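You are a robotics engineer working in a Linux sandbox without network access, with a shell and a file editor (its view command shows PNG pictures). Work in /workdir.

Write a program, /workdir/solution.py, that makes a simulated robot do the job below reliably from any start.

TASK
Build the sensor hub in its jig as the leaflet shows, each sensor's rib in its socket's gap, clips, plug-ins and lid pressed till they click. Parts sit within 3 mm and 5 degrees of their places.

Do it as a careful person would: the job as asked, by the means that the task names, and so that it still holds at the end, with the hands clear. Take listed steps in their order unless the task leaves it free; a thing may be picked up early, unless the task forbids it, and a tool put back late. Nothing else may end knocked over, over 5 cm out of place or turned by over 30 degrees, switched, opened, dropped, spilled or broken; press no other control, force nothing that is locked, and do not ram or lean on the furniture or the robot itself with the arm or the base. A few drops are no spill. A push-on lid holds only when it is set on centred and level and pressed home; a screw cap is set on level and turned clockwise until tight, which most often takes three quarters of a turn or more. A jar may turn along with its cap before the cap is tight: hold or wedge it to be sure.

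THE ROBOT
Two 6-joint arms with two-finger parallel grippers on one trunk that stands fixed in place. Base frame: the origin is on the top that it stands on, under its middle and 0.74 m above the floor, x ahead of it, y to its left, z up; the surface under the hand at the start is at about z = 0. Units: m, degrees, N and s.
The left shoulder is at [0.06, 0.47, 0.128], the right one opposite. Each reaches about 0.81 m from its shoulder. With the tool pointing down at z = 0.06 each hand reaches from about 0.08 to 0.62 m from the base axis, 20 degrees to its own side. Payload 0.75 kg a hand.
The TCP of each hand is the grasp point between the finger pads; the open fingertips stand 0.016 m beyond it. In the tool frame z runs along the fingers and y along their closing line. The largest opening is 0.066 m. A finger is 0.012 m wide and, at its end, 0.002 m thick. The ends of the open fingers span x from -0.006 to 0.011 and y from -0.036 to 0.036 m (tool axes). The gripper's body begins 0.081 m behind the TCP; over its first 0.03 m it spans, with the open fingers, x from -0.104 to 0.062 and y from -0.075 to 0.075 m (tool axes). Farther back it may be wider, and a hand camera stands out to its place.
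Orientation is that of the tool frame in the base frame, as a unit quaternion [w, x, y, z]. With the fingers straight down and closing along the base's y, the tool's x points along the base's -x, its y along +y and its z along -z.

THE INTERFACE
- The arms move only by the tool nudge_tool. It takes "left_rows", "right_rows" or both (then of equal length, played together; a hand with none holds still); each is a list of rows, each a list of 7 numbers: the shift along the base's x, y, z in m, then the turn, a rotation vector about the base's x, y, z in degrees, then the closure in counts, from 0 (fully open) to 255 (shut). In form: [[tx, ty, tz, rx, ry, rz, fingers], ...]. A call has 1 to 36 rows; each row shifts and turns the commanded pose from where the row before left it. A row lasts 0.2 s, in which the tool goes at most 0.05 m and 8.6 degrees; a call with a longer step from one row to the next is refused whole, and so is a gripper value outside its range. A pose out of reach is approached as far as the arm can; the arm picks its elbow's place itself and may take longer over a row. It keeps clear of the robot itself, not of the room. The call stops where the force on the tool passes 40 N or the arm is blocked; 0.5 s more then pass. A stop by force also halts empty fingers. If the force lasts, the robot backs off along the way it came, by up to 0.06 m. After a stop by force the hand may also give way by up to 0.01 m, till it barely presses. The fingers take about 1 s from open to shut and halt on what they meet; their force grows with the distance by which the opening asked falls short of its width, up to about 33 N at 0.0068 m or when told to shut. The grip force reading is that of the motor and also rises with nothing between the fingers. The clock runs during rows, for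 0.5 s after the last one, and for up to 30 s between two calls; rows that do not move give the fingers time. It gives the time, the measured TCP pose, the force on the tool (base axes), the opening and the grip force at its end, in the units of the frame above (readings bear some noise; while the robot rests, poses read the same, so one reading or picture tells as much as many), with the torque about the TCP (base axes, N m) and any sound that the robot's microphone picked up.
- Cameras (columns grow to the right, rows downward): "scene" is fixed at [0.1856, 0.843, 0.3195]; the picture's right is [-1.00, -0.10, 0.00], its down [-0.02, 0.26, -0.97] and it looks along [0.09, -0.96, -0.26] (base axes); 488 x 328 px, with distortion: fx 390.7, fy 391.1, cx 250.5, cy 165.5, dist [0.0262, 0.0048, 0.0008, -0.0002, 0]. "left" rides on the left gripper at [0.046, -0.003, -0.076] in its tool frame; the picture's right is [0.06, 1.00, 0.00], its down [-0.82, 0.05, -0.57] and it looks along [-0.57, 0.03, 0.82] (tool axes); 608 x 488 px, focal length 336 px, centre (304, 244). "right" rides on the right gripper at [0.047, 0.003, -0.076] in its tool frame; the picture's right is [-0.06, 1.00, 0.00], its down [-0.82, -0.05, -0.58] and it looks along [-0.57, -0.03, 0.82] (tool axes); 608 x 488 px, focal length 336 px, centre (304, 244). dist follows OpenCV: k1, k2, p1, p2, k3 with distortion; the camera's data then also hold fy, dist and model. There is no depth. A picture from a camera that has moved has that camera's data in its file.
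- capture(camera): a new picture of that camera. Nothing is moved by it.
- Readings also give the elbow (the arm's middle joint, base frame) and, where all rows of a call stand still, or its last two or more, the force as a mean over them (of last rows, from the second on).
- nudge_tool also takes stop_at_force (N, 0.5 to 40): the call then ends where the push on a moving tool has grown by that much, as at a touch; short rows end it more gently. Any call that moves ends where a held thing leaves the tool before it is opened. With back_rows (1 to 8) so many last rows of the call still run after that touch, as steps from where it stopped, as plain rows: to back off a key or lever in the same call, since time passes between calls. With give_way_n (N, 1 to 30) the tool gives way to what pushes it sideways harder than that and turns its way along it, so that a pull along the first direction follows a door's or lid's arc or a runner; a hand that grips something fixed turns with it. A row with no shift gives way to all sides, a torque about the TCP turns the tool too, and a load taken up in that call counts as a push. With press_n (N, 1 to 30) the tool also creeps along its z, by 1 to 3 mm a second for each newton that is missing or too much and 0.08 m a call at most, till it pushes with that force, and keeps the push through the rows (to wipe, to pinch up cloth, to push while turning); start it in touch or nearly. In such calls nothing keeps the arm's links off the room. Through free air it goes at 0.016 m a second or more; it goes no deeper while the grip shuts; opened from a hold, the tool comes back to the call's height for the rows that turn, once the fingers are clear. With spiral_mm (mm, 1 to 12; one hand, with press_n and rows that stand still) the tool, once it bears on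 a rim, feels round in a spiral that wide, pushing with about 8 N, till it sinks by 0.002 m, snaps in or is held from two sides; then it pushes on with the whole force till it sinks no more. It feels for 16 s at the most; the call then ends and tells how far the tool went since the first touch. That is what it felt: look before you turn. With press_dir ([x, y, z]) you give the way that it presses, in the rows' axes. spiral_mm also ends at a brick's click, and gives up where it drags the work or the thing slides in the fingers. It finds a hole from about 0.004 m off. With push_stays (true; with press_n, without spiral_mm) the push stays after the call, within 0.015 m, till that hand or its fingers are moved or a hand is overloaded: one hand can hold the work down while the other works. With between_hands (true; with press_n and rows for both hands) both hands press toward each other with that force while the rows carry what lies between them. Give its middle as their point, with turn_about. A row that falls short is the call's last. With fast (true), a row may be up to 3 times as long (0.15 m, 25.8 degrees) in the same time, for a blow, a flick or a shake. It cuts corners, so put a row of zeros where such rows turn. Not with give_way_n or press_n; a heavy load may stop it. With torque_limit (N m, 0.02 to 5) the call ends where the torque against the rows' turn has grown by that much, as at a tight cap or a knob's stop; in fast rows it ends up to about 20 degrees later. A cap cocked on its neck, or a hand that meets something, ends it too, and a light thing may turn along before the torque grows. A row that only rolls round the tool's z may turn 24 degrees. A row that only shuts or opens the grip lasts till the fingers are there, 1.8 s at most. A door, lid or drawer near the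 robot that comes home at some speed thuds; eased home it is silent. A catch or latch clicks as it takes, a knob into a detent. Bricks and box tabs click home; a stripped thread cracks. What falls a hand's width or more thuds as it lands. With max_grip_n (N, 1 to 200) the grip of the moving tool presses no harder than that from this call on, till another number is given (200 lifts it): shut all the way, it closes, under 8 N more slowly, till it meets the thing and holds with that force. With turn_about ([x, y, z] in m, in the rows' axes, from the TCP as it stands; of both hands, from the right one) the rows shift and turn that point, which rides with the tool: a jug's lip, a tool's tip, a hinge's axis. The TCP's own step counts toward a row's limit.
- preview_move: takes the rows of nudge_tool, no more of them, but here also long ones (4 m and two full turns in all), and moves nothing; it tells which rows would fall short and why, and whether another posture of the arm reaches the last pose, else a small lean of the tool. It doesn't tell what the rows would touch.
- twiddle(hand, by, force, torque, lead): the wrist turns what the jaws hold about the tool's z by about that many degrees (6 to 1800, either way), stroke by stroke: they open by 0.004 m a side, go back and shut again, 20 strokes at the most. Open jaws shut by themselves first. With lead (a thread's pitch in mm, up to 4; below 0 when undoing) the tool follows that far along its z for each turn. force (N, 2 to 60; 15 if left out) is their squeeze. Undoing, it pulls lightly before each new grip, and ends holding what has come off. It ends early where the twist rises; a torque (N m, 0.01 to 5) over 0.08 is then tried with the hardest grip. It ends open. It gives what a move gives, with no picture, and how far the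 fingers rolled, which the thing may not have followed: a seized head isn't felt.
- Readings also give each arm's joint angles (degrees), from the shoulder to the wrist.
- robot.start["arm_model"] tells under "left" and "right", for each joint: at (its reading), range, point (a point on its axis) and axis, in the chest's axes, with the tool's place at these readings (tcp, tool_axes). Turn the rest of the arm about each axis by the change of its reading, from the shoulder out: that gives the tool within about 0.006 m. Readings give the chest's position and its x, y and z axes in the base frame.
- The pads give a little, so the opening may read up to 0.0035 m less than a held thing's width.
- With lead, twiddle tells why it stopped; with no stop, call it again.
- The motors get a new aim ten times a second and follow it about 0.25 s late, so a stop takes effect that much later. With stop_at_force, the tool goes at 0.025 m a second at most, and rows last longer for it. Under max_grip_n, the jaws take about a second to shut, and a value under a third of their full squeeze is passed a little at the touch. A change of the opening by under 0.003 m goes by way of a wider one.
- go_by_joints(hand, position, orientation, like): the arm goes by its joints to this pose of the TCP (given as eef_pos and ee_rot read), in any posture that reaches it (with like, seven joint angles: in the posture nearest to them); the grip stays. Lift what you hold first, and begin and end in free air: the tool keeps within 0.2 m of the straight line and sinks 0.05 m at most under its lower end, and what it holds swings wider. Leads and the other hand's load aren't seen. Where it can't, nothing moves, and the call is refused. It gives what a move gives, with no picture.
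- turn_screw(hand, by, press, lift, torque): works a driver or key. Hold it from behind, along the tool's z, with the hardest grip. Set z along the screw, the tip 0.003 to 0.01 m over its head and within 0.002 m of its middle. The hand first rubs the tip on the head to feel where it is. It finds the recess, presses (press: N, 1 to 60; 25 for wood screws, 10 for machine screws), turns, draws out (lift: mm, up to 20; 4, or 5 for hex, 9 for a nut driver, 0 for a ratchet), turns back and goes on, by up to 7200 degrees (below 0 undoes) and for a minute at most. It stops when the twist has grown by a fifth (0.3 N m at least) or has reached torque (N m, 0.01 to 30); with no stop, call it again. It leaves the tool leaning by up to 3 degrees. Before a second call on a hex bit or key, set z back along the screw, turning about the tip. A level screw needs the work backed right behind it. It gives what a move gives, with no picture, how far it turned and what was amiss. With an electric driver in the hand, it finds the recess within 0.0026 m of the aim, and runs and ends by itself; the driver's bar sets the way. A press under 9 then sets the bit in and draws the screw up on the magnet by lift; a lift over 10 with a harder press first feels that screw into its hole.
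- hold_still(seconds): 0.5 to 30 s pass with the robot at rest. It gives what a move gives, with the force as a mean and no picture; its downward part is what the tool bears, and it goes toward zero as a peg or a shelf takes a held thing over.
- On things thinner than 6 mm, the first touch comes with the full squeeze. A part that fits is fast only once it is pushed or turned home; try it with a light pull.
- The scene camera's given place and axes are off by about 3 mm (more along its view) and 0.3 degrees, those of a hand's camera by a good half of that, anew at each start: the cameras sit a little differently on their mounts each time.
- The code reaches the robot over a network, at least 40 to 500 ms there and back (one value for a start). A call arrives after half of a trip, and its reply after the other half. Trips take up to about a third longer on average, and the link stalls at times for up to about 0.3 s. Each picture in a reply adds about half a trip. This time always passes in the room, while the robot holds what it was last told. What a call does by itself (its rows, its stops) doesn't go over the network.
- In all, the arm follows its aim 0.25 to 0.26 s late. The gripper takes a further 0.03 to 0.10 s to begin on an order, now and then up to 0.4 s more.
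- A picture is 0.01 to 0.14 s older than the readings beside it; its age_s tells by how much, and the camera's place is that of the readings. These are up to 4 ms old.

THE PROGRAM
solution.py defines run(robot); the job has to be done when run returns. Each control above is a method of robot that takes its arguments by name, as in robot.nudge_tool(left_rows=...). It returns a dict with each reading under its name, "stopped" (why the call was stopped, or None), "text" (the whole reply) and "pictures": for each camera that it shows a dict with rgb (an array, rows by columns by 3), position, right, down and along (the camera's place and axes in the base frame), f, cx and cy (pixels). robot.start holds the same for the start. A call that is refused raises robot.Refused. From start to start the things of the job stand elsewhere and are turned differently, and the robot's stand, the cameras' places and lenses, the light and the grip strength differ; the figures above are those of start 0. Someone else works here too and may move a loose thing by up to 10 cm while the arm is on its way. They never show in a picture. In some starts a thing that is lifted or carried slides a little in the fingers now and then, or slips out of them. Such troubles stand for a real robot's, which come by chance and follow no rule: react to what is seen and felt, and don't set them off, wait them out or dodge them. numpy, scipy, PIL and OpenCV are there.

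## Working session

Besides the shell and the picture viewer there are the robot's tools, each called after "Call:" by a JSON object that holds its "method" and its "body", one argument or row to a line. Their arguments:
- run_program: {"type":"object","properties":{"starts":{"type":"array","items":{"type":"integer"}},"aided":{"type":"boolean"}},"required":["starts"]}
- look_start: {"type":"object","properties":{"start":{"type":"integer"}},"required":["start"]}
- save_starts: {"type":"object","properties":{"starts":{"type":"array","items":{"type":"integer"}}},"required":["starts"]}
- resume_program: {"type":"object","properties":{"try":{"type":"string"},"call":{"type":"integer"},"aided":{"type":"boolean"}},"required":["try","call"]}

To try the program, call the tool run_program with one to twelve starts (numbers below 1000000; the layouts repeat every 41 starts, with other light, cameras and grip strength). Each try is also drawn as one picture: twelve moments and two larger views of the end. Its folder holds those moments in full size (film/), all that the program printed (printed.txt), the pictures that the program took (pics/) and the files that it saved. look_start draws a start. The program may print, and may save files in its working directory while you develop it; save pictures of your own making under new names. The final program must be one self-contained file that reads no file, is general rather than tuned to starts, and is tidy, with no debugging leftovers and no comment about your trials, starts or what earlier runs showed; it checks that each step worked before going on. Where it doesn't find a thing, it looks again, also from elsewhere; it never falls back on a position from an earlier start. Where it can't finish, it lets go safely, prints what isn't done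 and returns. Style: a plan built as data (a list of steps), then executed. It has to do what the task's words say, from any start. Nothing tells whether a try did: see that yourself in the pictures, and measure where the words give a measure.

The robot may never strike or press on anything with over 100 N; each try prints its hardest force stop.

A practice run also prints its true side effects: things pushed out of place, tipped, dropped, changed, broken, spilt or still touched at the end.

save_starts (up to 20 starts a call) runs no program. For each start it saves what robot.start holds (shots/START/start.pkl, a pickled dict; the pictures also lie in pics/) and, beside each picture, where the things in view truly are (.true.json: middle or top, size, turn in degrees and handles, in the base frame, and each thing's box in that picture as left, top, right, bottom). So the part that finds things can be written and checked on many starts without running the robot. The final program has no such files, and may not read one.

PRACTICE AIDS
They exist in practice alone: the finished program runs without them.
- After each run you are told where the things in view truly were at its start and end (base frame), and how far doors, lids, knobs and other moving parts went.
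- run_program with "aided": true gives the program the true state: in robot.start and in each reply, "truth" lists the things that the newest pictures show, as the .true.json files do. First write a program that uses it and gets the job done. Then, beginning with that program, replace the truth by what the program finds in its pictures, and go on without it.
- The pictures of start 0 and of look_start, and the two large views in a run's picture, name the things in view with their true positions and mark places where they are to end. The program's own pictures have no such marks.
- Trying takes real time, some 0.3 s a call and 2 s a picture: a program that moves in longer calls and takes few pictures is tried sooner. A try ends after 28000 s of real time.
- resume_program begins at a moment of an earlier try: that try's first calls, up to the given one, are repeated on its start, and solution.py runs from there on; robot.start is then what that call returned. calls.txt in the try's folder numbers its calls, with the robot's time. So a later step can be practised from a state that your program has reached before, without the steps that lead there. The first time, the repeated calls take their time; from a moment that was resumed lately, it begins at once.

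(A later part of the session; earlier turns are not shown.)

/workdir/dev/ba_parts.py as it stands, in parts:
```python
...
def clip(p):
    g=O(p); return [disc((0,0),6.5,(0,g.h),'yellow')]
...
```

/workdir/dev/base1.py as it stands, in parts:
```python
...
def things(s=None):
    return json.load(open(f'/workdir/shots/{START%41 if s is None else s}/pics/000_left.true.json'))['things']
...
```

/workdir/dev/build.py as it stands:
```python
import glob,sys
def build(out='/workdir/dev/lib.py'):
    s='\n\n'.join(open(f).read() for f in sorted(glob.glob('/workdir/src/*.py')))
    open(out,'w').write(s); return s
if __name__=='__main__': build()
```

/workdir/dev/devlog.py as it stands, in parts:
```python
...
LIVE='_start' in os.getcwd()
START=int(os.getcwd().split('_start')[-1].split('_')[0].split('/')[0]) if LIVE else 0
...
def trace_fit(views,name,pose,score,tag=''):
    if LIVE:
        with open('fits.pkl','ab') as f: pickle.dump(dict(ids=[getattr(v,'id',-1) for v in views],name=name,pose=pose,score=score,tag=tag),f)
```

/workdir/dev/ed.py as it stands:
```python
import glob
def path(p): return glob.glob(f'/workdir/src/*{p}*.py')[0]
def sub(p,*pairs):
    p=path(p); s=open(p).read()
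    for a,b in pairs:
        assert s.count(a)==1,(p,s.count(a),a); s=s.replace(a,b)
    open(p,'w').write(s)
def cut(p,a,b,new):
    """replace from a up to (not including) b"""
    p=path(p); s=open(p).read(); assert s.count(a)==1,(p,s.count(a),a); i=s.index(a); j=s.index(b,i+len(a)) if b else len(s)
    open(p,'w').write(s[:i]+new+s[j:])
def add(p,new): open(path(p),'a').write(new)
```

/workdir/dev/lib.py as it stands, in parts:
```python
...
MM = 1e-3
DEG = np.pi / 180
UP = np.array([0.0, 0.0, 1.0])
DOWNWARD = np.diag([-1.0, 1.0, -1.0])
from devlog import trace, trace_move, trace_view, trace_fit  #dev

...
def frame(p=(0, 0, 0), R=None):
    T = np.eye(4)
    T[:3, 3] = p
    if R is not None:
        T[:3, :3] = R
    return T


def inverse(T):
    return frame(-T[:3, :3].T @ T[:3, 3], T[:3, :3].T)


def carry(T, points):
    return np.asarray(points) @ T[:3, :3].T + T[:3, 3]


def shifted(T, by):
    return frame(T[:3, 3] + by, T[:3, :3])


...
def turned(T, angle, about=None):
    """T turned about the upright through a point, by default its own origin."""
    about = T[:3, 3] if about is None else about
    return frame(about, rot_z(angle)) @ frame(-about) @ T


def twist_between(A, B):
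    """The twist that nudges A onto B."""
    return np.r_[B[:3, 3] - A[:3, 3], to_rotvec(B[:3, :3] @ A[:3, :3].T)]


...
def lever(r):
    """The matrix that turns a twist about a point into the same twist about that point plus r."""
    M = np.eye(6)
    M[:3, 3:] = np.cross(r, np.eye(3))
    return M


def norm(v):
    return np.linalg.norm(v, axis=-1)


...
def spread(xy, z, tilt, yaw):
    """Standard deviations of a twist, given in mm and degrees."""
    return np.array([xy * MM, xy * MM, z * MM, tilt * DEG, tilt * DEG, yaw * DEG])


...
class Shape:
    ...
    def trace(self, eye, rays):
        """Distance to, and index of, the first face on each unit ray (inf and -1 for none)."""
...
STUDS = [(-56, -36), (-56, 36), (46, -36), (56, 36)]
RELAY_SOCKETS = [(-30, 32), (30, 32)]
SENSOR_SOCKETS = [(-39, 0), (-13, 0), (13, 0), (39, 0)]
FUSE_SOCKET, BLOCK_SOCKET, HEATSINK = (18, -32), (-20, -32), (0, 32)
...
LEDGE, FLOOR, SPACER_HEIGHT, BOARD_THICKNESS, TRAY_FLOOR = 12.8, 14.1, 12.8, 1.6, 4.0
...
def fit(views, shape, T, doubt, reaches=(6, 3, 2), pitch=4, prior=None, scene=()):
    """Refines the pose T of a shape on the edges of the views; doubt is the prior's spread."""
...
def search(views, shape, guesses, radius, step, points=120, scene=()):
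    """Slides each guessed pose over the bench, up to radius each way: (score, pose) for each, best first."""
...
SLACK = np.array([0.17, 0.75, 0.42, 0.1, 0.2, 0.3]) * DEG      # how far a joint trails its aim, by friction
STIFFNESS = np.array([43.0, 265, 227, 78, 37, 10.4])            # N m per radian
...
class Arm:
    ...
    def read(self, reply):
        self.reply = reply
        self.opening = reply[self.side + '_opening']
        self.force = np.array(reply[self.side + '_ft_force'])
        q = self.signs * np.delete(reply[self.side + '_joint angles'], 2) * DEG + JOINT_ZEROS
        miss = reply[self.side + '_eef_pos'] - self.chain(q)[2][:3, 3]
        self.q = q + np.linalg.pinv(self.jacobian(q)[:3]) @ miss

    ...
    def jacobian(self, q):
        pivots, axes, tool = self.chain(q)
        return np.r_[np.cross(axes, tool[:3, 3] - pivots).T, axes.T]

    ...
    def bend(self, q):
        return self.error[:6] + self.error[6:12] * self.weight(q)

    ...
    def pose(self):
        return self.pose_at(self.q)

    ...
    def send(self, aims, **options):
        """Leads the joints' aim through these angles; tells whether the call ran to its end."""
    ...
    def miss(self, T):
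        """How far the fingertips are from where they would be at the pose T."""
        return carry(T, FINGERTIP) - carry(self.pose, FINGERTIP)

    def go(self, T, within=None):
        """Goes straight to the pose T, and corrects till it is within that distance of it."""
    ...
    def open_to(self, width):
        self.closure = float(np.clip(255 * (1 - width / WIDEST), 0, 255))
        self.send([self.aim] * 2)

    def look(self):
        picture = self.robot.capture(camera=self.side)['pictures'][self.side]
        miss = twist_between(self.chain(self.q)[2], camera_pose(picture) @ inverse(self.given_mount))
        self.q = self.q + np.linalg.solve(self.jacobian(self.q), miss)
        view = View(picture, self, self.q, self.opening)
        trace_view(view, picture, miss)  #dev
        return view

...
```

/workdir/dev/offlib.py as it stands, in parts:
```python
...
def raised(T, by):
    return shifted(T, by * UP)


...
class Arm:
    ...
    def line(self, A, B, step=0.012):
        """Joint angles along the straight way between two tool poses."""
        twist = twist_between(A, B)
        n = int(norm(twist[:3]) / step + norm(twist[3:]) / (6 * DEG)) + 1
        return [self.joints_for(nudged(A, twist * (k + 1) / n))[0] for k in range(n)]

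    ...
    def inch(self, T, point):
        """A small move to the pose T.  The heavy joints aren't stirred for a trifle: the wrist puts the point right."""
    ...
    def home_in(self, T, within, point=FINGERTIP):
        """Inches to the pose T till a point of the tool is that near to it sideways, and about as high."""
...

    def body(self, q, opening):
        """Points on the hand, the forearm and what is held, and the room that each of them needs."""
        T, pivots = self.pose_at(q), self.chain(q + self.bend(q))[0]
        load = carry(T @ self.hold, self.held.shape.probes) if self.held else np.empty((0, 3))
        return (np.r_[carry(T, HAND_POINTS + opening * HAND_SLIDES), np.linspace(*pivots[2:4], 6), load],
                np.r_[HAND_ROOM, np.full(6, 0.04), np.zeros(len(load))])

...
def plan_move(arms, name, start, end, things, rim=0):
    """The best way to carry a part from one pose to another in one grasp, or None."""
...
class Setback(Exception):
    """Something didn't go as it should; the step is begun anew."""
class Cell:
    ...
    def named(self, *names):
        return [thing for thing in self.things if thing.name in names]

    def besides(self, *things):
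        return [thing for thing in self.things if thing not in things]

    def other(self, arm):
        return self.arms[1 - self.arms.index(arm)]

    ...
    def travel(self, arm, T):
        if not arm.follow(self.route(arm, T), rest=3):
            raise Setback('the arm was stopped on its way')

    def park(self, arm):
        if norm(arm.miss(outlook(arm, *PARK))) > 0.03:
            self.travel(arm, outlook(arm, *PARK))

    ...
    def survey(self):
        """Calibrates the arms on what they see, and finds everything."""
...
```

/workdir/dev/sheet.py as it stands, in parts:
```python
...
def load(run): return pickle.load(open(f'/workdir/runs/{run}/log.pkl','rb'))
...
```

```bash
cd /workdir/dev && head -12 ../runs/008_start41/calls.txt | cut -c1-150; head -12 ../runs/008_start41/log.txt | cut -c1-200; cat >> devlog.py <<'E'
def checkpoint(builder,label):
    if not LIVE: return
    arms=builder.arms; robot=arms[0].robot; t=max(a.reply['time_s'] for a in arms)
    for a in arms: a.robot=None
    import copy
    b=copy.copy(builder); b.sightings=None
    with open(f'state_{CALLS[0]}.pkl','wb') as f: pickle.dump((b,N[0]),f)
    for a in arms: a.robot=robot
    with open('states.txt','a') as f: print(CALLS[0],t,label,file=f)
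    trace('CHECKPOINT',CALLS[0],label)
def restore(robot):
    import glob
    if robot.start['time_s']<1:
        pickle.dump(robot.start,open('start.pkl','wb')); return None
    run,call=open('/workdir/dev/resume.txt').read().split()
    d=glob.glob(f'/workdir/runs/{run}*_start{START}')[0]
    os.system(f'cp {d}/start.pkl .')
    b,N[0]=pickle.load(open(f'{d}/state_{call}.pkl','rb')); CALLS[0]=int(call)
    for a in b.arms: a.robot=robot
    return b
E
cat > t.py <<'E'
from ed import *
sub('40_arm',("    def body(self",'''    def bear(self, force, point, rows=4):
        """Builds up a force at a point of the tool, where it touches, by straining the joints' springs."""
        torque = (lever(self.pose[:3, :3] @ point) @ self.jacobian(self.q + self.bend(self.q)))[:3].T @ force
        aim = self.q + torque / STIFFNESS + np.clip(torque / STIFFNESS, -SLACK, SLACK)
        return self.send([*np.linspace(self.aim, aim, rows + 1)[1:], aim])

    def body(self'''))
open('/workdir/src/80_skills.py','w').write('''# ---------------------------------------------------------------------------- handling parts

class Builder(Cell):
    """Carries out the steps of the plan."""

    def __init__(self, robot):
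        super().__init__(robot)
        self.done = {}

    def refit(self, views, part, T):
        """The fit of a part that lies about at the pose T."""
        scene = self.besides(part)
        guesses = [turned(T, turn * DEG, carry(T, part.shape.middle)) for turn in (0, -6, 6)]
        T = search(views, part.shape, guesses, 5 * MM, MM, scene=scene)[0][1]
        found = fit(views, part.shape, T, spread(3, 0.4, 0.5 if T[2, 2] > 0.99 else 2, 5), (6, 3, 2), 3, scene=scene)
        trace_fit(views, part.name, found.pose, found.score, 'refit')  #dev
        return found

    def pick_up(self, part, move):
        arm, T = move.arm, move.start.tool
        self.park(self.other(arm))
        arm.open_to(move.width + 0.03)
        self.travel(arm, raised(T, 0.02) @ frame((0, 0, -0.02)))
        found = self.refit([arm.look()], part, T @ move.hold)
        trace('  refit', found.score, twist_between(T @ move.hold, found.pose) / spread(1, 1, 1, 1))  #dev
        if found.score < 0.5:
            raise Setback(f'the {part.name} is not where it was')
        part.pose = found.pose
        T = part.pose @ inverse(move.hold)
        arm.open_to(move.width + 2 * move.start.gap)
        arm.go(raised(T, 0.014))
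        arm.home_in(raised(T, 0.014), 0.8 * MM)
        arm.go(T, 0.004)
        arm.home_in(T, 0.6 * MM)
        hold = inverse(arm.pose) @ part.pose
        arm.open_to(0)
        trace('  gripped', arm.opening / MM, move.width / MM, twist_between(move.hold, hold) / spread(1, 1, 1, 1))  #dev
        arm.held, arm.hold = part, shifted(move.hold, (hold - move.hold)[:3, 3] * (1, 0, 1))
        self.things.remove(part)
        arm.go(raised(arm.pose, 0.025))

    def sight_held(self, arm, views):
        T = arm.pose @ arm.hold
        found = fit(views, arm.held.shape, T, np.array([1.5, 0.4, 0.3, 1, 3, 1]) * spread(1, 1, 1, 1), (8, 4, 2), 3,
                    scene=self.things, axes=arm.pose[:3, :3])
        trace('  held', found.score, found.count, twist_between(arm.hold, inverse(arm.pose) @ found.pose) / spread(1, 1, 1, 1))  #dev
        trace_fit(views, arm.held.name, found.pose, found.score, 'held')  #dev
        arm.hold = inverse(arm.pose) @ found.pose
        arm.held.pose = found.pose

    def sight_anchor(self, view, anchor, T, scene):
        found = fit([view], anchor.shape, T, spread(3, 2, 0.5, 0.5), (8, 4, 2), 4, scene=scene)
        trace('  anchor', found.score, found.count, twist_between(anchor.pose, found.pose) / spread(1, 1, 1, 1))  #dev
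        trace_fit([view], anchor.name, found.pose, found.score, 'anchor')  #dev
        return found.pose

    def install(self, step):
        anchor = self.named(step.on)[0]
        seat = frame(np.array(step.at) * MM)
        parts = [part for part in self.named(step.part) if part not in self.done.values()]
        moves = [(plan_move(self.arms, part.name, part.pose, anchor.pose @ seat, self.besides(part), RIMS.get(part.name, 0)), part)
                 for part in parts]
        moves = [entry for entry in moves if entry[0]]
        if not moves:
            raise Setback('no move')
        move, part = min(moves, key=lambda entry: entry[0].cost)
        trace('MOVE', part.name, part.pose[:3, 3] / MM, move.arm.side, move.cost, move.width / MM, [np.arcsin(-s.tool[2, 0]) / DEG for s in move[4:]])  #dev
        self.pick_up(part, move)
        arm = move.arm
        seat = inverse(anchor.pose) @ move.end.tool @ move.hold
        seen = anchor.pose
        tool = lambda above: raised(seen @ seat, above * MM) @ inverse(arm.hold)
        self.travel(arm, tool(step.entry + 14))
        for k in range(3):
            view = arm.look()
            self.sight_held(arm, [view])
            seen = self.sight_anchor(view, anchor, seen, self.besides(anchor) + [part])
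            if k and norm(arm.miss(tool(step.entry + 3), arm.hold[:3, 3])[:2]) < 0.3 * MM:
                break
            arm.home_in(tool(step.entry + 3), 0.25 * MM, arm.hold[:3, 3])
        point = arm.hold[:3, 3]
        report = lambda tag: trace('  ' + tag, -arm.miss(tool(0), point) / MM, twist_between(tool(0), arm.pose)[3:] / DEG)  #dev
        report('hover')
        arm.inch(tool(step.entry - 2), point)
        report('enter')
        arm.go(tool(-2), 0.003)
        report('down')
        for force in (6, 12, 18, 24) if step.clicks else ():
            arm.bear(-force * UP, point)
            report(f'press{force}')
            if 'click' in arm.reply['text']:
                break
        arm.bear(0 * UP, point)
        report('relax')
        self.sight_held(arm, [arm.look()])
        part.pose, arm.held = anchor.pose @ seat, None
        self.things.append(part)
        self.done[step] = part
        arm.open_to(move.width + 2 * min(move.end.gap, 3 * MM))
        arm.go(raised(arm.pose, 0.03))
        arm.open_to(move.width + 0.03)
        view = arm.look()
        seen = self.sight_anchor(view, anchor, seen, self.besides(anchor))
        found = fit([view], part.shape, seen @ seat, spread(1, 2, 2, 2), (8, 4, 2), 3, scene=self.besides(part))
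        trace_fit([view], part.name, found.pose, found.score, 'placed')  #dev
        trace('PLACED', part.name, found.score, twist_between(seen @ seat, found.pose) / spread(1, 1, 1, 1))  #dev
        if part.name == 'board':
            part.pose = anchor.pose @ inverse(seen) @ found.pose
''')
open('/workdir/src/90_plan.py','w').write('''# ---------------------------------------------------------------------------- the plan

# A part, what it goes on, where (mm), how far above that it first meets its stud or socket, and whether it clicks home.
Step = namedtuple('Step', 'part on at entry clicks')
BOARD_LEVEL = FLOOR + SPACER_HEIGHT
PLAN = [
    *[Step('spacer', 'jig', (*stud, FLOOR), 24, False) for stud in STUDS],
    Step('board', 'jig', (0, 0, BOARD_LEVEL), 11, False),
    *[Step('clip', 'jig', (*stud, BOARD_LEVEL + BOARD_THICKNESS), 9.5, True) for stud in STUDS],
    *[Step('relay', 'board', (*socket, BOARD_THICKNESS), RIMS['relay'], True) for socket in RELAY_SOCKETS],
    Step('fuse', 'board', (*FUSE_SOCKET, BOARD_THICKNESS), RIMS['fuse'], True),
    Step('block', 'board', (*BLOCK_SOCKET, BOARD_THICKNESS), RIMS['block'], True),
    *[Step('sensor', 'board', (*socket, BOARD_THICKNESS), RIMS['sensor'], True) for socket in SENSOR_SOCKETS],
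    Step('lid', 'jig', (0, 0, LEDGE), 7.6, True),
]


def run(robot):
    builder = restore(robot)  #dev
    if not builder:
        builder = Builder(robot)
        builder.survey()
    for step in PLAN:
        if step in builder.done:  #dev
            continue  #dev
        checkpoint(builder, step)  #dev
        try:
            builder.install(step)
        except Setback as setback:
            trace('SETBACK', setback)  #dev
    checkpoint(builder, 'end')  #dev
    for arm in builder.arms:
        builder.park(arm)
''')
sub('00_head',("trace_view, trace_fit","trace_view, trace_fit, checkpoint, restore"))
E
python3 t.py; python3 build.py; cat > ../solution.py <<'E'
import os, sys
os.environ['OPENBLAS_NUM_THREADS'] = '1'
sys.path.insert(0, '/workdir/dev')
from lib import run
E
cp ../solution.py stub.py
```

```text
1 3.6 s nudge_tool
2 6.1 s nudge_tool
3 7.3 s nudge_tool
4 7.4 s capture
5 9.7 s nudge_tool
6 9.7 s capture
7 14.4 s nudge_tool
8 14.5 s capture
9 17.9 s nudge_tool
10 18.0 s capture
11 23.6 s nudge_tool
12 23.7 s capture
    c1 t3.6 r3 l 15 [308.3 470.8 225. ] F [5.2 0.  1.7] o 66 0 
swing True [ 1.61 -0.6  -5.01] [-0.64  0.31  0.66  0.57 -1.02 -0.5 ]
    c2 t6.1 r5 r 10 [ 309.5 -470.2  222.7] F [4.6 1.  0.7] o 66 0 
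swing True [ 0.31  0.1  -2.67] [ 0.33  0.32  0.25 -0.36 -0.24  0.6 ]
    c3 t7.3 r6 l 3 [311.  470.  217.6] F [0.8 0.9 2.2] o 66 0.1 
swing True [-0.98  0.1   2.35] [-0.22 -0.51 -0.02  0.28  0.11 -0.1 ]
    c4 view 0 
    c5 t9.7 r8 l 8 [458.  434.9 216.1] F [-6.2  0.5 -2.8] o 66 0.1 
swing True [0.48 0.2  3.86] [ 0.09 -0.17 -0.55 -0.1   0.33  0.2 ]
    c6 view 1 
    c7 t14.4 r12 l 20 [446.9 366.  221.8] F [ 6.2 -2.7  2.8] o 66 0.1 
swing True [-0.25  0.8  -1.69] [-0.7  -0.88  1.59  1.49 -1.7  -1.45]
```

Call:
{"method": "run_program", "body": {
  "starts": [19,38,35]
}}

```text
start 19: the program ran to its end; ended at 1383 s after 902 calls; force stops 2, the hardest at 42 N; side effects: none; picture: runs/010_start19/film.png
truly, at the start (base frame, m): hub board middle [0.602, 0.267, 0.012], turned 162.0 degrees; white spacer middle [0.331, 0.309, 0.011], turned 57.0 degrees; yellow board clip middle [0.448, 0.153, 0.007], turned 123.0 degrees; flex sensor middle [0.302, -0.348, 0.022], turned 62.0 degrees; flex sensor middle [0.457, 0.048, 0.018], turned -111.0 degrees; flex sensor middle [0.139, -0.282, 0.018], turned -130.0 degrees; flex sensor middle [0.221, -0.427, 0.018], turned -7.0 degrees; blue relay middle [0.469, -0.014, 0.012], turned 121.0 degrees; blue relay middle [0.425, -0.148, 0.012], turned 26.0 degrees; green terminal block middle [0.051, -0.114, 0.01], turned -9.0 degrees; red fuse middle [0.147, -0.132, 0.002], turned 30.0 degrees; hub lid middle [0.443, -0.277, 0.033], turned -84.0 degrees; hub base middle [0.295, 0.0, 0.023], turned -90.0 degrees; spacer tray middle [0.287, 0.251, 0.005], turned -91.0 degrees; plug-in tray middle [0.29, -0.265, 0.005], turned -90.0 degrees; hub leaflet middle [0.647, -0.047, 0.133], turned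 -94.0 degrees
truly, at the end (base frame, m): hub board middle [0.612, 0.273, 0.012], turned 164.0 degrees; white spacer middle [0.258, 0.055, 0.021], turned 101.0 degrees; white spacer middle [0.331, 0.056, 0.021], turned 115.0 degrees; white spacer middle [0.259, -0.047, 0.021], turned -66.0 degrees; yellow board clip middle [0.33, 0.055, 0.036], turned -17.0 degrees; yellow board clip middle [0.258, 0.055, 0.036], turned -86.0 degrees; yellow board clip middle [0.258, -0.047, 0.034], turned 85.0 degrees; flex sensor middle [0.288, 0.044, 0.032], turned -91.0 degrees; blue relay middle [0.316, 0.043, 0.024], turned 81.0 degrees; green terminal block middle [0.256, 0.014, 0.024], turned -90.0 degrees; red fuse middle [0.263, -0.016, 0.016], turned -92.0 degrees; hub lid middle [0.294, -0.001, 0.047], turned -90.0 degrees; plug-in tray middle [0.29, -0.265, 0.005], turned -90.0 degrees; spacer tray middle [0.287, 0.251, 0.005], turned -91.0 degrees

start 38: the program ran to its end; ended at 1202 s after 762 calls; force stops 3, the hardest at 41 N; side effects: none; picture: runs/010_start38/film.png
truly, at the start (base frame, m): hub board middle [0.459, 0.347, 0.012], turned 94.0 degrees; white spacer middle [0.37, 0.358, 0.007], turned -115.0 degrees; white spacer middle [0.14, -0.037, 0.007], turned -163.0 degrees; white spacer middle [0.533, 0.252, 0.007], turned -118.0 degrees; yellow board clip middle [0.432, 0.061, 0.007], turned 46.0 degrees; yellow board clip middle [0.403, 0.125, 0.007], turned -100.0 degrees; yellow board clip middle [0.425, -0.062, 0.007], turned 46.0 degrees; yellow board clip middle [0.412, 0.244, 0.007], turned 27.0 degrees; flex sensor middle [0.138, -0.266, 0.018], turned 18.0 degrees; flex sensor middle [0.467, -0.004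, 0.018], turned 14.0 degrees; flex sensor middle [0.091, 0.013, 0.018], turned -159.0 degrees; flex sensor middle [0.429, -0.358, 0.018], turned -80.0 degrees; blue relay middle [0.129, -0.223, 0.012], turned 123.0 degrees; blue relay middle [0.243, -0.297, 0.016], turned 128.0 degrees; green terminal block middle [0.405, -0.417, 0.01], turned -176.0 degrees; red fuse middle [0.359, -0.312, 0.013], turned -13.0 degrees
truly, at the end (base frame, m): hub board middle [0.297, -0.001, 0.039], turned -91.0 degrees; yellow board clip middle [0.259, -0.046, 0.037], turned 18.0 degrees; blue relay middle [0.329, -0.031, 0.033], turned 89.0 degrees; green terminal block middle [0.266, 0.018, 0.045], turned -92.0 degrees; red fuse middle [0.359, -0.312, 0.013], turned -13.0 degrees; hub lid middle [0.295, 0.0, 0.047], turned -90.0 degrees; spacer tray middle [0.29, 0.265, 0.005], turned -90.0 degrees; plug-in tray middle [0.29, -0.265, 0.005], turned -90.0 degrees

start 35: the program ran to its end; ended at 1239 s after 764 calls; force stops 1, the hardest at 40 N; side effects: none; picture: runs/010_start35/film.png
truly, at the start (base frame, m): hub board middle [0.411, 0.073, 0.012], turned 90.0 degrees; white spacer middle [0.234, 0.223, 0.011], turned 104.0 degrees; white spacer middle [0.008, 0.209, 0.007], turned -26.0 degrees; white spacer middle [0.456, -0.053, 0.007], turned -3.0 degrees; yellow board clip middle [0.468, 0.179, 0.007], turned 77.0 degrees; yellow board clip middle [0.152, 0.125, 0.007], turned 80.0 degrees; yellow board clip middle [0.125, 0.352, 0.007], turned -97.0 degrees; yellow board clip middle [0.42, -0.047, 0.007], turned 76.0 degrees; flex sensor middle [0.114, -0.029, 0.018], turned 152.0 degrees; flex sensor middle [0.277, -0.317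, 0.022], turned 38.0 degrees; flex sensor middle [0.145, -0.229, 0.006], turned -103.0 degrees; blue relay middle [0.315, -0.346, 0.012], turned -97.0 degrees; blue relay middle [0.395, -0.099, 0.012], turned 71.0 degrees; green terminal block middle [0.32, -0.486, 0.01], turned 59.0 degrees; red fuse middle [0.38, -0.171, 0.002], turned -173.0 degrees; hub lid middle [0.405, -0.275, 0.033], turned -90.0 degrees
truly, at the end (base frame, m): hub board middle [0.247, -0.052, 0.039], turned -90.0 degrees; white spacer middle [0.353, 0.332, 0.007], turned -88.0 degrees; yellow board clip middle [0.21, -0.097, 0.038], turned 53.0 degrees; yellow board clip middle [0.282, 0.005, 0.037], turned 91.0 degrees; yellow board clip middle [0.282, -0.106, 0.036], turned 54.0 degrees; yellow board clip middle [0.231, 0.002, 0.043], turned 60.0 degrees; flex sensor middle [0.247, -0.066, 0.046], turned -90.0 degrees; flex sensor middle [0.145, -0.229, 0.006], turned -103.0 degrees; blue relay middle [0.279, -0.082, 0.033], turned -91.0 degrees; blue relay middle [0.28, -0.022, 0.039], turned 89.0 degrees; red fuse middle [0.216, -0.07, 0.041], turned 90.0 degrees; hub lid middle [0.245, -0.051, 0.048], turned -90.0 degrees; plug-in tray middle [0.238, -0.315, 0.005], turned -102.0 degrees; spacer tray middle [0.252, 0.205, 0.005], turned -88.0 degrees
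```

```bash
cd /workdir; grep -n "CHECKPOINT" runs/010_start35/log.txt | cut -c1-90; awk '/CHECKPOINT/{n++} n==1' runs/010_start35/log.txt | cut -c1-170; grep -h "^    c" runs/010_start*/log.txt | sed -E 's/^.* o [0-9.-]+ [0-9.e-]+ *//' | grep -v view | sed -E 's/[0-9.]+/N/g' | sort | uniq -c
```

```text
140:CHECKPOINT 75 Step(part='spacer', on='jig', at=(-56, -36, 14.1), entry=24, clicks=Fals
191:CHECKPOINT 101 Step(part='spacer', on='jig', at=(-56, 36, 14.1), entry=24, clicks=Fals
274:CHECKPOINT 143 Step(part='spacer', on='jig', at=(46, -36, 14.1), entry=24, clicks=Fals
338:CHECKPOINT 177 Step(part='spacer', on='jig', at=(56, 36, 14.1), entry=24, clicks=False
346:CHECKPOINT 181 Step(part='board', on='jig', at=(0, 0, 26.9), entry=11, clicks=False)
429:CHECKPOINT 223 Step(part='clip', on='jig', at=(-56, -36, 28.5), entry=9.5, clicks=True
517:CHECKPOINT 268 Step(part='clip', on='jig', at=(-56, 36, 28.5), entry=9.5, clicks=True)
591:CHECKPOINT 305 Step(part='clip', on='jig', at=(46, -36, 28.5), entry=9.5, clicks=True)
691:CHECKPOINT 356 Step(part='clip', on='jig', at=(56, 36, 28.5), entry=9.5, clicks=True)
792:CHECKPOINT 408 Step(part='relay', on='board', at=(-30, 32, 1.6), entry=5.9, clicks=Tru
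890:CHECKPOINT 458 Step(part='relay', on='board', at=(30, 32, 1.6), entry=5.9, clicks=True
977:CHECKPOINT 502 Step(part='fuse', on='board', at=(18, -32, 1.6), entry=6.5, clicks=True
1066:CHECKPOINT 547 Step(part='block', on='board', at=(-20, -32, 1.6), entry=5.9, clicks=T
1149:CHECKPOINT 589 Step(part='sensor', on='board', at=(-39, 0, 1.6), entry=3.6, clicks=Tr
1213:CHECKPOINT 621 Step(part='sensor', on='board', at=(-13, 0, 1.6), entry=3.6, clicks=Tr
1309:CHECKPOINT 670 Step(part='sensor', on='board', at=(13, 0, 1.6), entry=3.6, clicks=Tru
1399:CHECKPOINT 715 Step(part='sensor', on='board', at=(39, 0, 1.6), entry=3.6, clicks=Tru
1401:CHECKPOINT 715 Step(part='lid', on='jig', at=(0, 0, 12.8), entry=7.6, clicks=True)
1496:CHECKPOINT 763 end
CHECKPOINT 75 Step(part='spacer', on='jig', at=(-56, -36, 14.1), entry=24, clicks=False)
MOVE spacer [  5.88 210.05  -0.63] left 0.76 12.4 [np.float64(-0.0689871660170346), np.float64(-0.003423286707946273)]
    c76 t233.2 r237 l 2 [307.4 470.4 219.4] F [1.  0.4 0.8] o 41.9 0 
    c77 t238.9 r239 l 25 [  8.4 210.2  57.9] F [ 0.  -0.5  1. ] o 41.9 0 
    c78 view 34 [ 1.3 -1.2  0.2]
  refit 0.7 [-0.49 -1.66  0.07 -0.02 -0.02  0.19]
    c79 t240.3 r241 l 2 [  7.9 210.9  57.7] F [-0.8 -0.6  2.5] o 23.9 0.2 
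    c80 t241.8 r242 l 4 [  3.2 207.1  35.3] F [ 0.5 -0.1  1.5] o 23.9 0 
   miss [ 1.39 -1.7  -1.82] [ 0.05  0.01 -0.15]
    c81 t243.0 r242 l 3 [  5.9 206.   32.3] F [0.3 1.2 2. ] o 23.9 0 
   miss [-1.34 -0.68  1.17] [-0.07  0.04 -0.25]
    c82 t244.2 r243 l 3 [  5.7 205.6  31.8] F [0.3 0.6 0.8] o 23.9 0 
   miss [-1.03 -0.27  1.61] [-0.12 -0.4   0.35]
    c83 t245.4 r243 l 3 [  4.2 204.6  31.9] F [-0.7  0.7  1.9] o 23.9 0 
   miss [0.37 0.84 1.59] [ 0.34 -0.05 -0.26]
    c84 t246.7 r244 l 3 [  4.5 204.6  31.8] F [ 0.5  0.2 -0.3] o 23.9 0.2 
   miss [-0.06  0.91  1.66] [0.41 0.31 0.28]
    c85 t247.9 r245 l 3 [  4.1 205.7  31.9] F [-1.5 -0.5  0.9] o 23.9 0 
   miss [ 0.47 -0.3   1.56] [ 0.09  0.16 -0.33]
    c86 t249.5 r245 l 5 [  5.3 205.   21.5] F [ 0.  -0.8  2.8] o 23.9 0 
   miss [-0.75  0.46 -2.08] [ 0.21  0.03 -0.26]
    c87 t250.7 r246 l 3 [  4.  206.3  18.6] F [ 0.4  0.2 -0.3] o 23.9 0 
   miss [ 0.63 -0.98  0.79] [-0.12 -0.11  0.32]
    c88 t252.0 r246 l 3 [  4.4 205.8  17.7] F [-0.3 -0.1  1.3] o 23.9 0.1 
   miss [ 0.16 -0.42  1.68] [-0.06 -0.03 -0.04]
    c89 t253.2 r247 l 2 [  4.4 204.8  17.9] F [0.1 0.7 5.4] o 11.5 32.9 
  gripped 11.5 12.4 [-0.36  0.27 -1.68 -0.05 -0.05  0.04]
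    c90 t254.7 r248 l 4 [  4.2 203.   47.6] F [-0.3  0.5 -3.7] o 11.5 33.1 
    c91 t260.4 r252 l 25 [209.8   5.5  59.9] F [ 0.3 -1.3  3. ] o 11.5 33 
    c92 view 35 [-0.4 -0.2 -0.2]
  held 0.582 57 [ 0.44  0.06 -0.    0.03 -0.29  0.01]
  anchor 0.784 556 [ 0.11 -0.4  -0.35  0.28  0.06  0.04]
   miss [ 0.15  0.11 -0.44] [-1.31  0.2  -0.49]
    c93 view 36 
  held 0.56 57 [ 0.01  0.01 -0.01 -0.    0.08  0.01]
  anchor 0.782 554 [ 0.11 -0.41 -0.29  0.26  0.07  0.04]
  hover [-0.18 -0.08 27.41] [ 1.35 -0.12  0.48]
    c94 t262.1 r255 l 3 [209.3   6.1  54. ] F [ 0.7 -3.9 -1.8] o 11.5 32.6 
  enter [-0.07  0.37 21.69] [ 0.11 -0.61 -0.37]
    c95 t264.8 r257 l 10 [209.2   6.5  33.3] F [ 1.4 -2.4  1.8] o 11.5 33.6 
  down [-0.38  0.72  0.96] [-0.15 -0.2  -0.11]
    c96 t266.4 r258 l 5 [209.2   6.7  33.3] F [-0.8  3.1 -0.9] o 11.5 33.1 
  relax [-0.38  0.94  0.96] [-0.08 -0.18 -0.  ]
    c97 view 37 [-0.3  0.  -0.2]
  held 0.586 46 [-0.08  0.04 -0.01  0.13 -3.03  0.03]
    c98 t267.8 r260 l 2 [207.9   6.3  33.3] F [-1.4  1.6  0.2] o 18.5 0.1 
    c99 t269.3 r260 l 4 [206.1   6.4  60.2] F [ 0.3 -0.3 -3. ] o 18.5 0.1 
    c100 t270.7 r261 l 2 [205.2   5.5  61.5] F [ 1.2 -2.5 -3.4] o 42.7 0 
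    c101 view 38 
  anchor 0.778 789 [ 0.08  0.28 -0.49 -0.27 -0.55 -0.17]
PLACED spacer 0.534 [-0.95  0.12  0.36 -0.58 -0.25 -0.04]
   1058 
      6 heard: pop
      3 heard: pop stops so far: N, the hardest at N N
     12 heard: snap
     12 heard: snap stops so far: N, the hardest at N N
      1 heard: snap stops so far: N, the hardest at N N stopped in row N (right hand): the force on the tool passed its limit at N N (the readings are from after the stop); the commanded pose is now the measured one
      1 heard: snap, pop
      1 left hand out of reach, approached as far as the arm can: row N (row N: the arm is stretched; short by N m and N degrees)
     25 left hand out of reach, approached as far as the arm can: row N (row N: the arm would meet the robot's body; short by N m and N degrees)
      1 right hand out of reach, approached as far as the arm can: row N (row N: the arm is stretched; short by N m and N degrees) stops so far: N, the hardest at N N
    904 stops so far: N, the hardest at N N
      2 stops so far: N, the hardest at N N stopped in row N (left hand): the force on the tool passed its limit at N N (the readings are from after the stop); the commanded pose is now the measured one
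      3 stops so far: N, the hardest at N N stopped in row N (right hand): the force on the tool passed its limit at N N (the readings are from after the stop); the commanded pose is now the measured one
```

View /workdir/runs/010_start35/film.png

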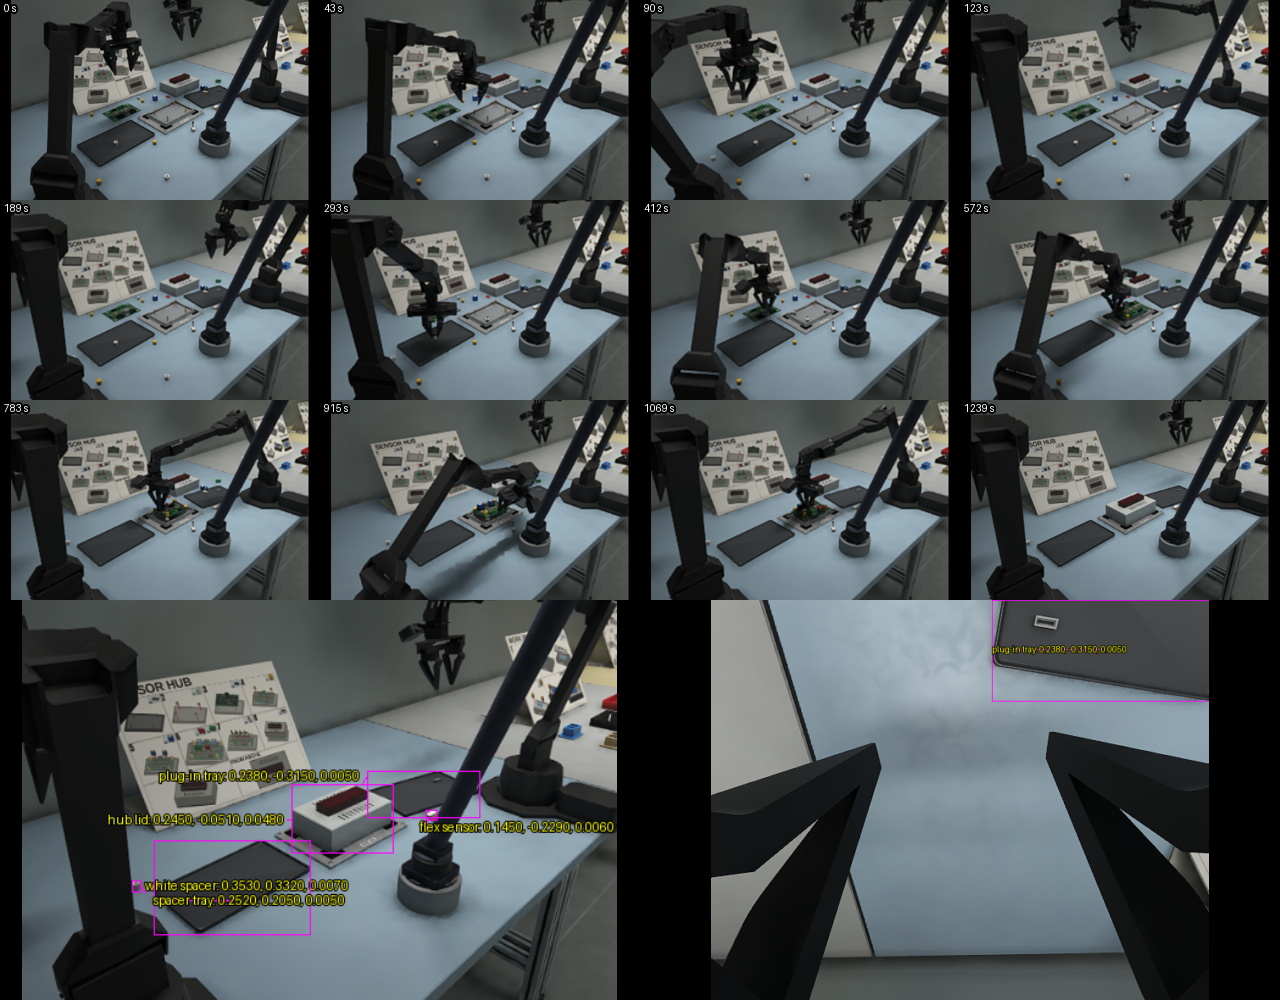

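```bash
cd /workdir && cat > dev/brief.py <<'E'
import sys,re,glob
for run in sys.argv[1:]:
    print('==',run); line=''
    for l in open(sorted(glob.glob(f'/workdir/runs/*{run}'))[-1]+'/log.txt'):
        l=re.sub(r' +',' ',l.strip()).replace('[ ','[').replace(' ]',']'); l=re.sub(r'np.float64\((-?\d+)[^)]*\)',r'\1',l); l=re.sub(r'(\.\d)\d+',r'\1',l) if not l.startswith('PLACED') else l
        w=l.split(' ')
        if w[0]=='CHECKPOINT': print(line); line=w[1]
        elif w[0]=='MOVE': line+=' '+w[1]+' '+l.split('] ',1)[1]
        elif w[0]=='gripped': line+=' g'+w[1]
        elif w[0] in('hover','enter','down','relax') : line+=' '+w[0][0]+l[len(w[0])+1:].split('] ')[0]+']'
        elif w[0].startswith('press'): line+=' p'+l.split('] ')[0].split(' ')[-1]
        elif w[0]=='PLACED': line+=' => '+' '.join(w[2:6])
        elif w[0]=='SETBACK': line+=' '+l
        if 'heard' in l: line+=' '+l.split('heard: ')[1].split(' stop')[0].upper()
        if 'stopped' in l: line+=' STOP'
        if 'body' in l and not line.endswith('BODY'): line+=' BODY'
        if 'stretched' in l: line+=' STRETCH'
E
python3 dev/brief.py 010_start35 010_start38 010_start19; grep -h "body" runs/010*/log.txt | cut -c1-260 | sed -n '1p;5p;20p'
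```

```text
== 010_start35

75 spacer left 0.7 12.4 [-0, -0] g11.5 h[-0.1 -0.0 27.4] e[-0.0 0.3 21.6] d[-0.3 0.7 0.9] r[-0.3 0.9 0.9] => 0.534 [-0.95 0.12 0.36
101 spacer left 0.7 12.4 [0, -0] g11.5 h[0.2 -0.0 27.4] e[-0.5 -0.4 22.6] d[0.2 0.1 0.7] r[0.0 0.1 0.5] => 0.496 [-0.51 0.22 0.87
143 spacer right 0.8 12.4 [-0, -0] g11.5 h[0.1 0.0 24.7] e[0.4 2.8 24.1] d[-0.5 0.2 0.5] r[-0.4 0.3 0.5] => 0.489 [-0.19 0.33 -0.78
177 spacer left 2.0 12.4 [-9, -10] SETBACK the spacer is not where it was
181 board left 0.3 16 [-0, 0] g14.9 h[-1.0 -0.1 11.0] e[-0.6 0.2 5.9] d[-0.2 -0.4 0.4] r[-0.1 -0.4 0.2] => 0.796 [0.43 0.72 1.37
223 clip right 0.9 13 [0, -0] g12.1 h[0.4 0.2 15.8] e[0.0 -0.2 8.0] d[0.8 0.0 0.3] SNAP p-0.8 p-0.8 p-1. p-1.2 r[1.0 -0.0 -1.2] => 0.887 [0.18 -0.35 0.79
268 clip left 0.7 13 [-0, 0] g11.5 h[0.1 -0.1 13.3] e[-1.2 -0.0 7.9] d[-0.1 0.0 -0.6] SNAP p-2.1 p-2.1 p-2.3 p-2.6 POP r[-0.7 0.1 -2.2] => 0.947 [-0.24 0.06 -0.57
305 clip left 1.0 13 [10, 10] g11.5 h[0.5 0.1 11.2] e[-0.3 -0.3 11.8] d[-1.4 1.1 0.5] SNAP p-0.5 p-0.5 p-0.7 p-1.3 r[-1.3 1.1 -0.5] => 0.979 [0.08 0.22 -0.18
356 clip left 1.7 13 [-10, -10] g11.5 h[-1.8 1.1 11.8] e[-2.1 0.0 7.3] d[-0.4 -2.0 7.2] p7.0 p6.7 SNAP, POP p-3.4 p-5.2 POP r[1.0 3.0 -5.6] => 0.942 [0.42 0.11 -0.62
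408 relay right 0.2 15 [-0, 0] g13.9 h[-0.3 -0.0 10.4] e[1.0 0.2 5.6] d[1.2 0.8 2.8] SNAP p-0.0 p-0.3 p-1.4 p-2.4 r[1.2 0.6 -1.5] => 0.856 [-0.2 -0.2 -0.44
458 relay right 0.7 15 [-0, 0] g13.9 h[0.5 -0.6 9.9] e[-0.5 -0.1 4.0] d[0.3 0.5 0.1] p-2.4 SNAP p-6.7 p-7.1 p-8.1 r[-0.5 0.7 -7.6] => 0.689 [-0.63 0.64 -3.48
502 fuse left 11.4 19 [51, -38] g18.2 h[-0.0 0.0 8.8] e[-0.6 -0.7 5.8] d[0.4 1.8 0.8] SNAP p-1.1 p-1.8 p-2.3 p-5.6 r[0.0 3. -3.8] => 0.72 [-0.05 -0.06 1.02
547 block right 0.4 25 [0, -1] g23.8 h[-0.4 0.7 12.7] SNAP e[-1.6 0.6 4.6] d[-2.1 0.8 1.8] p0.3 p0.1 p0.0 p-0.0 r[-2.6 0.8 0.2] => 0.82 [0.17 -0.13 2.03
589 sensor right 0.8 20 [-0, -1] g18.7 h[0.2 0.0 4.4] e[-0.7 -0.5 -0.0] d[-0.5 -0.4 0.0] p-1.3 p-1.5 p-1.6 p-1.7 r[0.1 0.6 -0.9] => 0.676 [0.23 -0.07 0.38
621 sensor right 0.9 10 [-0, 0] g8.8 h[-0.0 -0.0 4.6] e[0.2 0.0 4.5] d[0.5 1.3 4.4] p4.3 p3.8 p3.7 SNAP STOP p3.0 r[1.5 2.0 3.2] => 0.334 [0.32 -0.59 -1.78
670 sensor right 1.0 10 [-0, 0] g8.8 h[-0.0 0.0 7.6] e[-0.3 -0.9 1.5] SNAP d[0.0 0.1 -1.4] p-1.5 p-1.7 p-1.8 p-2.0 POP r[0.7 -0.0 -1.3] => 0.684 [-0.14 -0.29 -0.33
715 SETBACK no move
715 lid right 0.3 31.2 [-0, -0] g33.5 h[-0.8 -0.6 8.5] e[-1.6 2.2 8.5] d[1.5 1.4 2.4] p1.9 SNAP p0.8 p0.7 p0.6 r[1.5 1.7 0.8] POP SNAP => 0.827 [0.89 -0.52 1.34
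== 010_start38

74 spacer right 0.7 12.4 [-0, -0] g12 h[0. -0.1 26.4] e[-0.3 -0.5 20.9] d[-0.6 0.5 1.7] r[-1.3 -0.4 1.1] => 0.549 [-0.88 -0.14 -0.37
115 spacer left 0.8 12.4 [0, -0] g12 h[0.2 -0.0 26.8] e[-1.0 1.4 22.3] d[-0.4 0.0 0.4] r[-0.2 0.4 0.5] => 0.459 [-0.65 -0.18 0.05
156 spacer left 1.2 12.4 [0, -0] g12 h[-0.8 0.9 24.2] e[0.8 -1.8 24.2] d[0.3 -0.1 0.3] r[0.3 0.0 0.5] => 0.548 [-0.07 -0.24 1.01
195 spacer left 1.7 12.4 [-10, -9] BODY g0 h[-0.7 0.2 24.2] e[-0.5 0.9 19.3] d[2.0 1.7 -1.9] r[1.8 2.0 -2.1] => 0.18 [1.37 0.27 -1.27
245 board left 0.3 16 [0, 0] g15.2 h[-0.1 -0.1 13.1] e[-0.3 0.3 10.9] d[-0.1 -0.2 0.3] r[0.5 -0.9 0.3] => 0.687 [0.29 -0.68 1.03
287 SETBACK no move
287 clip left 1.1 13 [0, -0] g11.6 h[-0.0 0.1 12.3] e[0.3 0.7 8.0] d[0.2 0.2 2.2] SNAP p1.0 p0.5 p-0.5 p-0.7 POP r[0.4 -0.2 -0.1] => 0.891 [0.09 -0.16 0.69
317 clip left 0.8 13 [0, 0] g12 h[0.0 -0.0 13.] e[-1.4 1.2 7.5] d[0.2 -0.0 0.0] SNAP p-1.2 p-3.9 p-4.3 p-4.5 POP r[0.5 -0.8 -3.9] => 0.846 [0.07 0.15 1.89
362 clip right 0.7 13 [0, -0] g12 h[-0.6 0.7 13.2] e[-0.3 -0.9 8.1] d[0.0 0.1 -1.0] SNAP p-2.5 p-6.2 p-14.3 POP p-15.3 SNAP r[-1.0 -0.7 -14.8] POP => 0.897 [-0.26 -0.37 0.36
402 relay right 0.7 15 [0, 4] g14 h[0.6 0.0 12.1] e[-0.5 -0.8 5.7] d[-0.0 -0.1 2.9] SNAP p-0.4 p-0.8 p-4.2 STOP p-4.3 r[-0.9 0.3 -4.1] => 0.931 [0.25 -0.29 0.12
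446 relay right 0.7 15 [-0, 4] g14 h[-1.0 -1.3 9.0] e[-0.6 -0.6 5.4] d[-0.3 0.8 3.2] SNAP p-0.5 p-0.9 p-3.0 STOP p-2.9 r[-0.9 1.1 -2.7] => 0.922 [-0.15 -0.03 -0.59
487 SETBACK no move
487 block right 0.6 25 [0, -6] g24 h[-0.9 -1.1 8.7] e[-0.3 -0.6 4.4] d[-0.6 -0.0 -0.4] p-4.7 p-5.4 SNAP p-7.8 p-8.3 r[-3.6 0.2 -8.0] => 0.752 [0.19 -0. 1.12
532 sensor right 1.2 20 [-1, -6] g19.2 h[-0.6 0.1 5.0] e[-0.4 0.3 2.8] d[-0.4 -0.1 -1.7] p-2.6 p-2.8 p-2.9 p-3. r[-1.1 -0.1 -2.1] => 0.755 [-0.1 0.33 0.82
575 sensor right 1.4 10 [-0, 4] g8.8 h[0.4 0.9 10.9] e[-0.4 -1.5 2.9] d[-1.2 -0.1 -0.0] p-0.9 p-1.0 p-1.1 p-1.2 r[-0.8 0.7 -0.6] => 0.649 [0.7 0.13 0.78
617 sensor right 1.6 10 [-10, -5] g8.8 h[0.9 -0.3 7.2] e[0.0 0.6 4.7] d[-0. 0.7 4.3] p3.7 p3.6 p3.3 STOP p3.8 r[0.4 1.3 4.0] => 0.698 [-0.24 -0. -0.27
667 sensor right 2.2 10 [-10, -5] STRETCH g8.8 h[0.5 1.3 7.1] e[0.7 -1.3 0.1] d[0.5 -1.4 -0.7] p-1.0 p-1.1 p-1.3 p-1.5 r[0.8 -0.0 -1.0] => 0.523 [-0.3 -0.49 -0.01
712 lid right 0.3 31.2 [-0, -0] g33.6 h[0.3 2.5 13.7] e[1.1 -0.2 6.1] SNAP d[-1.0 0.7 0.6] p0.6 p0.5 p0.4 p0.3 r[-0.8 2.3 0.2] => 0.836 [-0.11 0.87 1.24
== 010_start19

76 spacer left 0.7 12.4 [0, -0] g11.8 h[0.0 -0.1 26.4] e[0.4 -1.0 25.9] d[-0.6 0.4 -0.9] r[-0.5 0.3 -0.8] => 0.546 [-0.6 0.1 0.54
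113 spacer left 0.7 12.4 [-0, -0] g11.8 h[0.3 -0.4 24.9] e[-1.1 1.1 21.5] d[-0.0 0.0 0.6] r[-0.6 -0.1 0.5] => 0.48 [-0.88 -0.36 0.85
153 spacer left 1.0 12.4 [-0, -0] g11.7 h[0.5 -0.2 26.9] e[-0.3 -0.3 25.8] d[-1.1 0.3 -0.] r[-1.1 0.4 1.6] => 0.409 [-0.64 0.66 -0.71
201 spacer left 1.7 12.4 [-10, -9] BODY g0 h[0.0 0.4 25.0] e[0.1 -0.1 24.5] d[-1.6 -0.4 -0.6] r[-2.5 -0.8 -1.5] => 0.124 [-0.37 -0.05 0.26
247 board left 0.6 22 [0, -0] STRETCH STOP STOP g24.1 h[-1.4 0.7 16.3] e[1.4 -1.2 14.6] d[-0.6 1.0 -5.6] r[-1.0 1.1 -5.7] => 0.101 [-0.13 0.6 1.53
297 clip left 1.0 13 [0, 0] g11.9 h[-0.6 0.7 13.9] e[0.0 1.1 6.5] d[-0.5 -0.4 -1.9] p-2.3 SNAP p-2.9 p-3.7 p-5.0 r[-0.5 -0.2 -4.5] => 0.872 [-0.02 -0.1 0.13
346 clip left 1.9 13 [-0, 0] g12 h[-0. 0.4 11.5] e[0.1 -0.4 8.2] d[0. 0.3 0.5] SNAP p-0.5 p-0.7 p-2.9 p-7.5 r[-0.4 1.3 -7.1] => 0.876 [0.62 -0.12 -1.26
396 clip left 0.7 13 [0, -0] g11.8 h[-0.6 0.1 12.0] e[0.5 -0.5 7.5] d[-0.8 -0.0 0.7] SNAP p0.0 p-0.2 p-1.3 p-4.9 POP r[-1.3 0.6 -4.6] SNAP => 0.865 [-0.19 -0.06 -2.45
445 clip left 1.3 13 [-10, -10] g11.9 h[1.0 -0.5 13.9] e[0.4 0.1 11.3] d[0.9 1.5 -0.2] SNAP p-1.7 p-1.8 p-4.0 p-14.2 r[0.2 5.9 -14.1] => 0.855 [3.17 0.4 1.88
489 relay right 0.2 15 [0, 1] g13.9 h[0.2 0.0 10.1] e[0.7 0.0 4.6] d[0.0 -1.4 -3.7] p-13.0 p-13.9 p-13.8 p-14.4 r[-2.9 -6.2 -14.1] => 0.229 [-0.13 1.04 0.48
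533 relay left 1.0 15 [19, 18] g14 h[0.1 -0.1 10.2] e[-2.9 0.1 4.6] d[1.2 0.2 0.0] p-11.4 p-14.3 p-14.8 p-15.4 r[-3.9 9.8 -14.5] => 0.309 [-1.17 0.71 2.37
581 fuse right 7.6 19 [49, -38] g18.1 h[0.2 0.1 10.2] e[-0.0 -0.0 7.5] d[-2.7 0.5 -4.8] p-10.0 p-13.1 p-22.4 p-23.3 r[9.4 0.7 -23.1] => 0.267 [-0.31 0.42 0.09
622 block right 0.4 14.1 [0, 1] g12.9 h[0.0 -0.7 9.3] e[0.4 0.4 5.7] d[-1.6 -1.2 -1.9] p-11.5 p-16.6 p-16.9 p-17.1 r[-4.0 -6.8 -16.7] => 0.176 [0.65 0.2 0.59
671 sensor left 0.9 20 [-0, 1] g18.9 h[-0.1 -0.8 7.7] e[-0.8 1.1 2.0] d[-1.9 -0.4 -3.5] p-7.8 p-17.6 p-18.7 p-19.2 r[-4.8 4.4 -18.5] => 0.19 [0.25 -0.42 -0.3
726 sensor right 0.9 10 [-0, 1] g8.9 h[-0.1 -0.2 8.2] e[0.0 0.6 3.2] d[-0.6 -0.8 -4.6] p-10.2 p-13.2 p-13.5 p-13.8 r[-4.5 -7.6 -13.6] => 0.306 [2.75 0.91 0.67
757 sensor right 1.0 10 [-0, 1] g8.9 h[0.0 0.2 9.5] e[-0.2 -2.1 1.0] d[0.4 -1.1 -1.6] p-2.1 p-2.2 p-2.5 p-2.7 r[-0.3 -3.5 -2.0] => 0.327 [-0.12 0.01 -0.48
808 sensor right 1.3 10 [-9, -11] g9 h[0.4 0.3 9.5] e[0.8 -0.1 1.3] d[-0.5 -1.6 -4.9] p-9.5 p-18.8 p-19.0 p-19.1 r[-7.9 -12.8 -18.7] => 0.222 [-0.22 1.41 -0.91
856 lid right 0.3 31.2 [-0, -0] g33.4 h[1. 0.9 11.4] e[-0.5 -0.9 3.3] d[-0.5 -0.8 3.2] SNAP p1.3 p1.3 p1.3 p1.1 r[0.7 1.4 1.1] => 0.816 [-0.52 -0.59 1.52
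    c206 t407.3 r357 l 5 [137.4 360.3  40.9] F [0.1 0.3 2.7] o 24.7 0.1  left hand out of reach, approached as far as the arm can: row 4 (row 4: the arm would meet the robot's body; short by 0.006 m and 0.0 degrees)
    c210 t410.5 r359 l 3 [137.3 360.3  40.1] F [0.4 0.3 2.2] o 24.7 0  left hand out of reach, approached as far as the arm can: row 1 (row 1: the arm would meet the robot's body; short by 0.005 m and 0.0 degrees)
    c208 t412.7 r376 l 3 [164.7 391.2  37.2] F [ 0.9 -1.5  1.2] o 24 0  left hand out of reach, approached as far as the arm can: row 1 (row 1: the arm would meet the robot's body; short by 0.011 m and 1.0 degrees)
```

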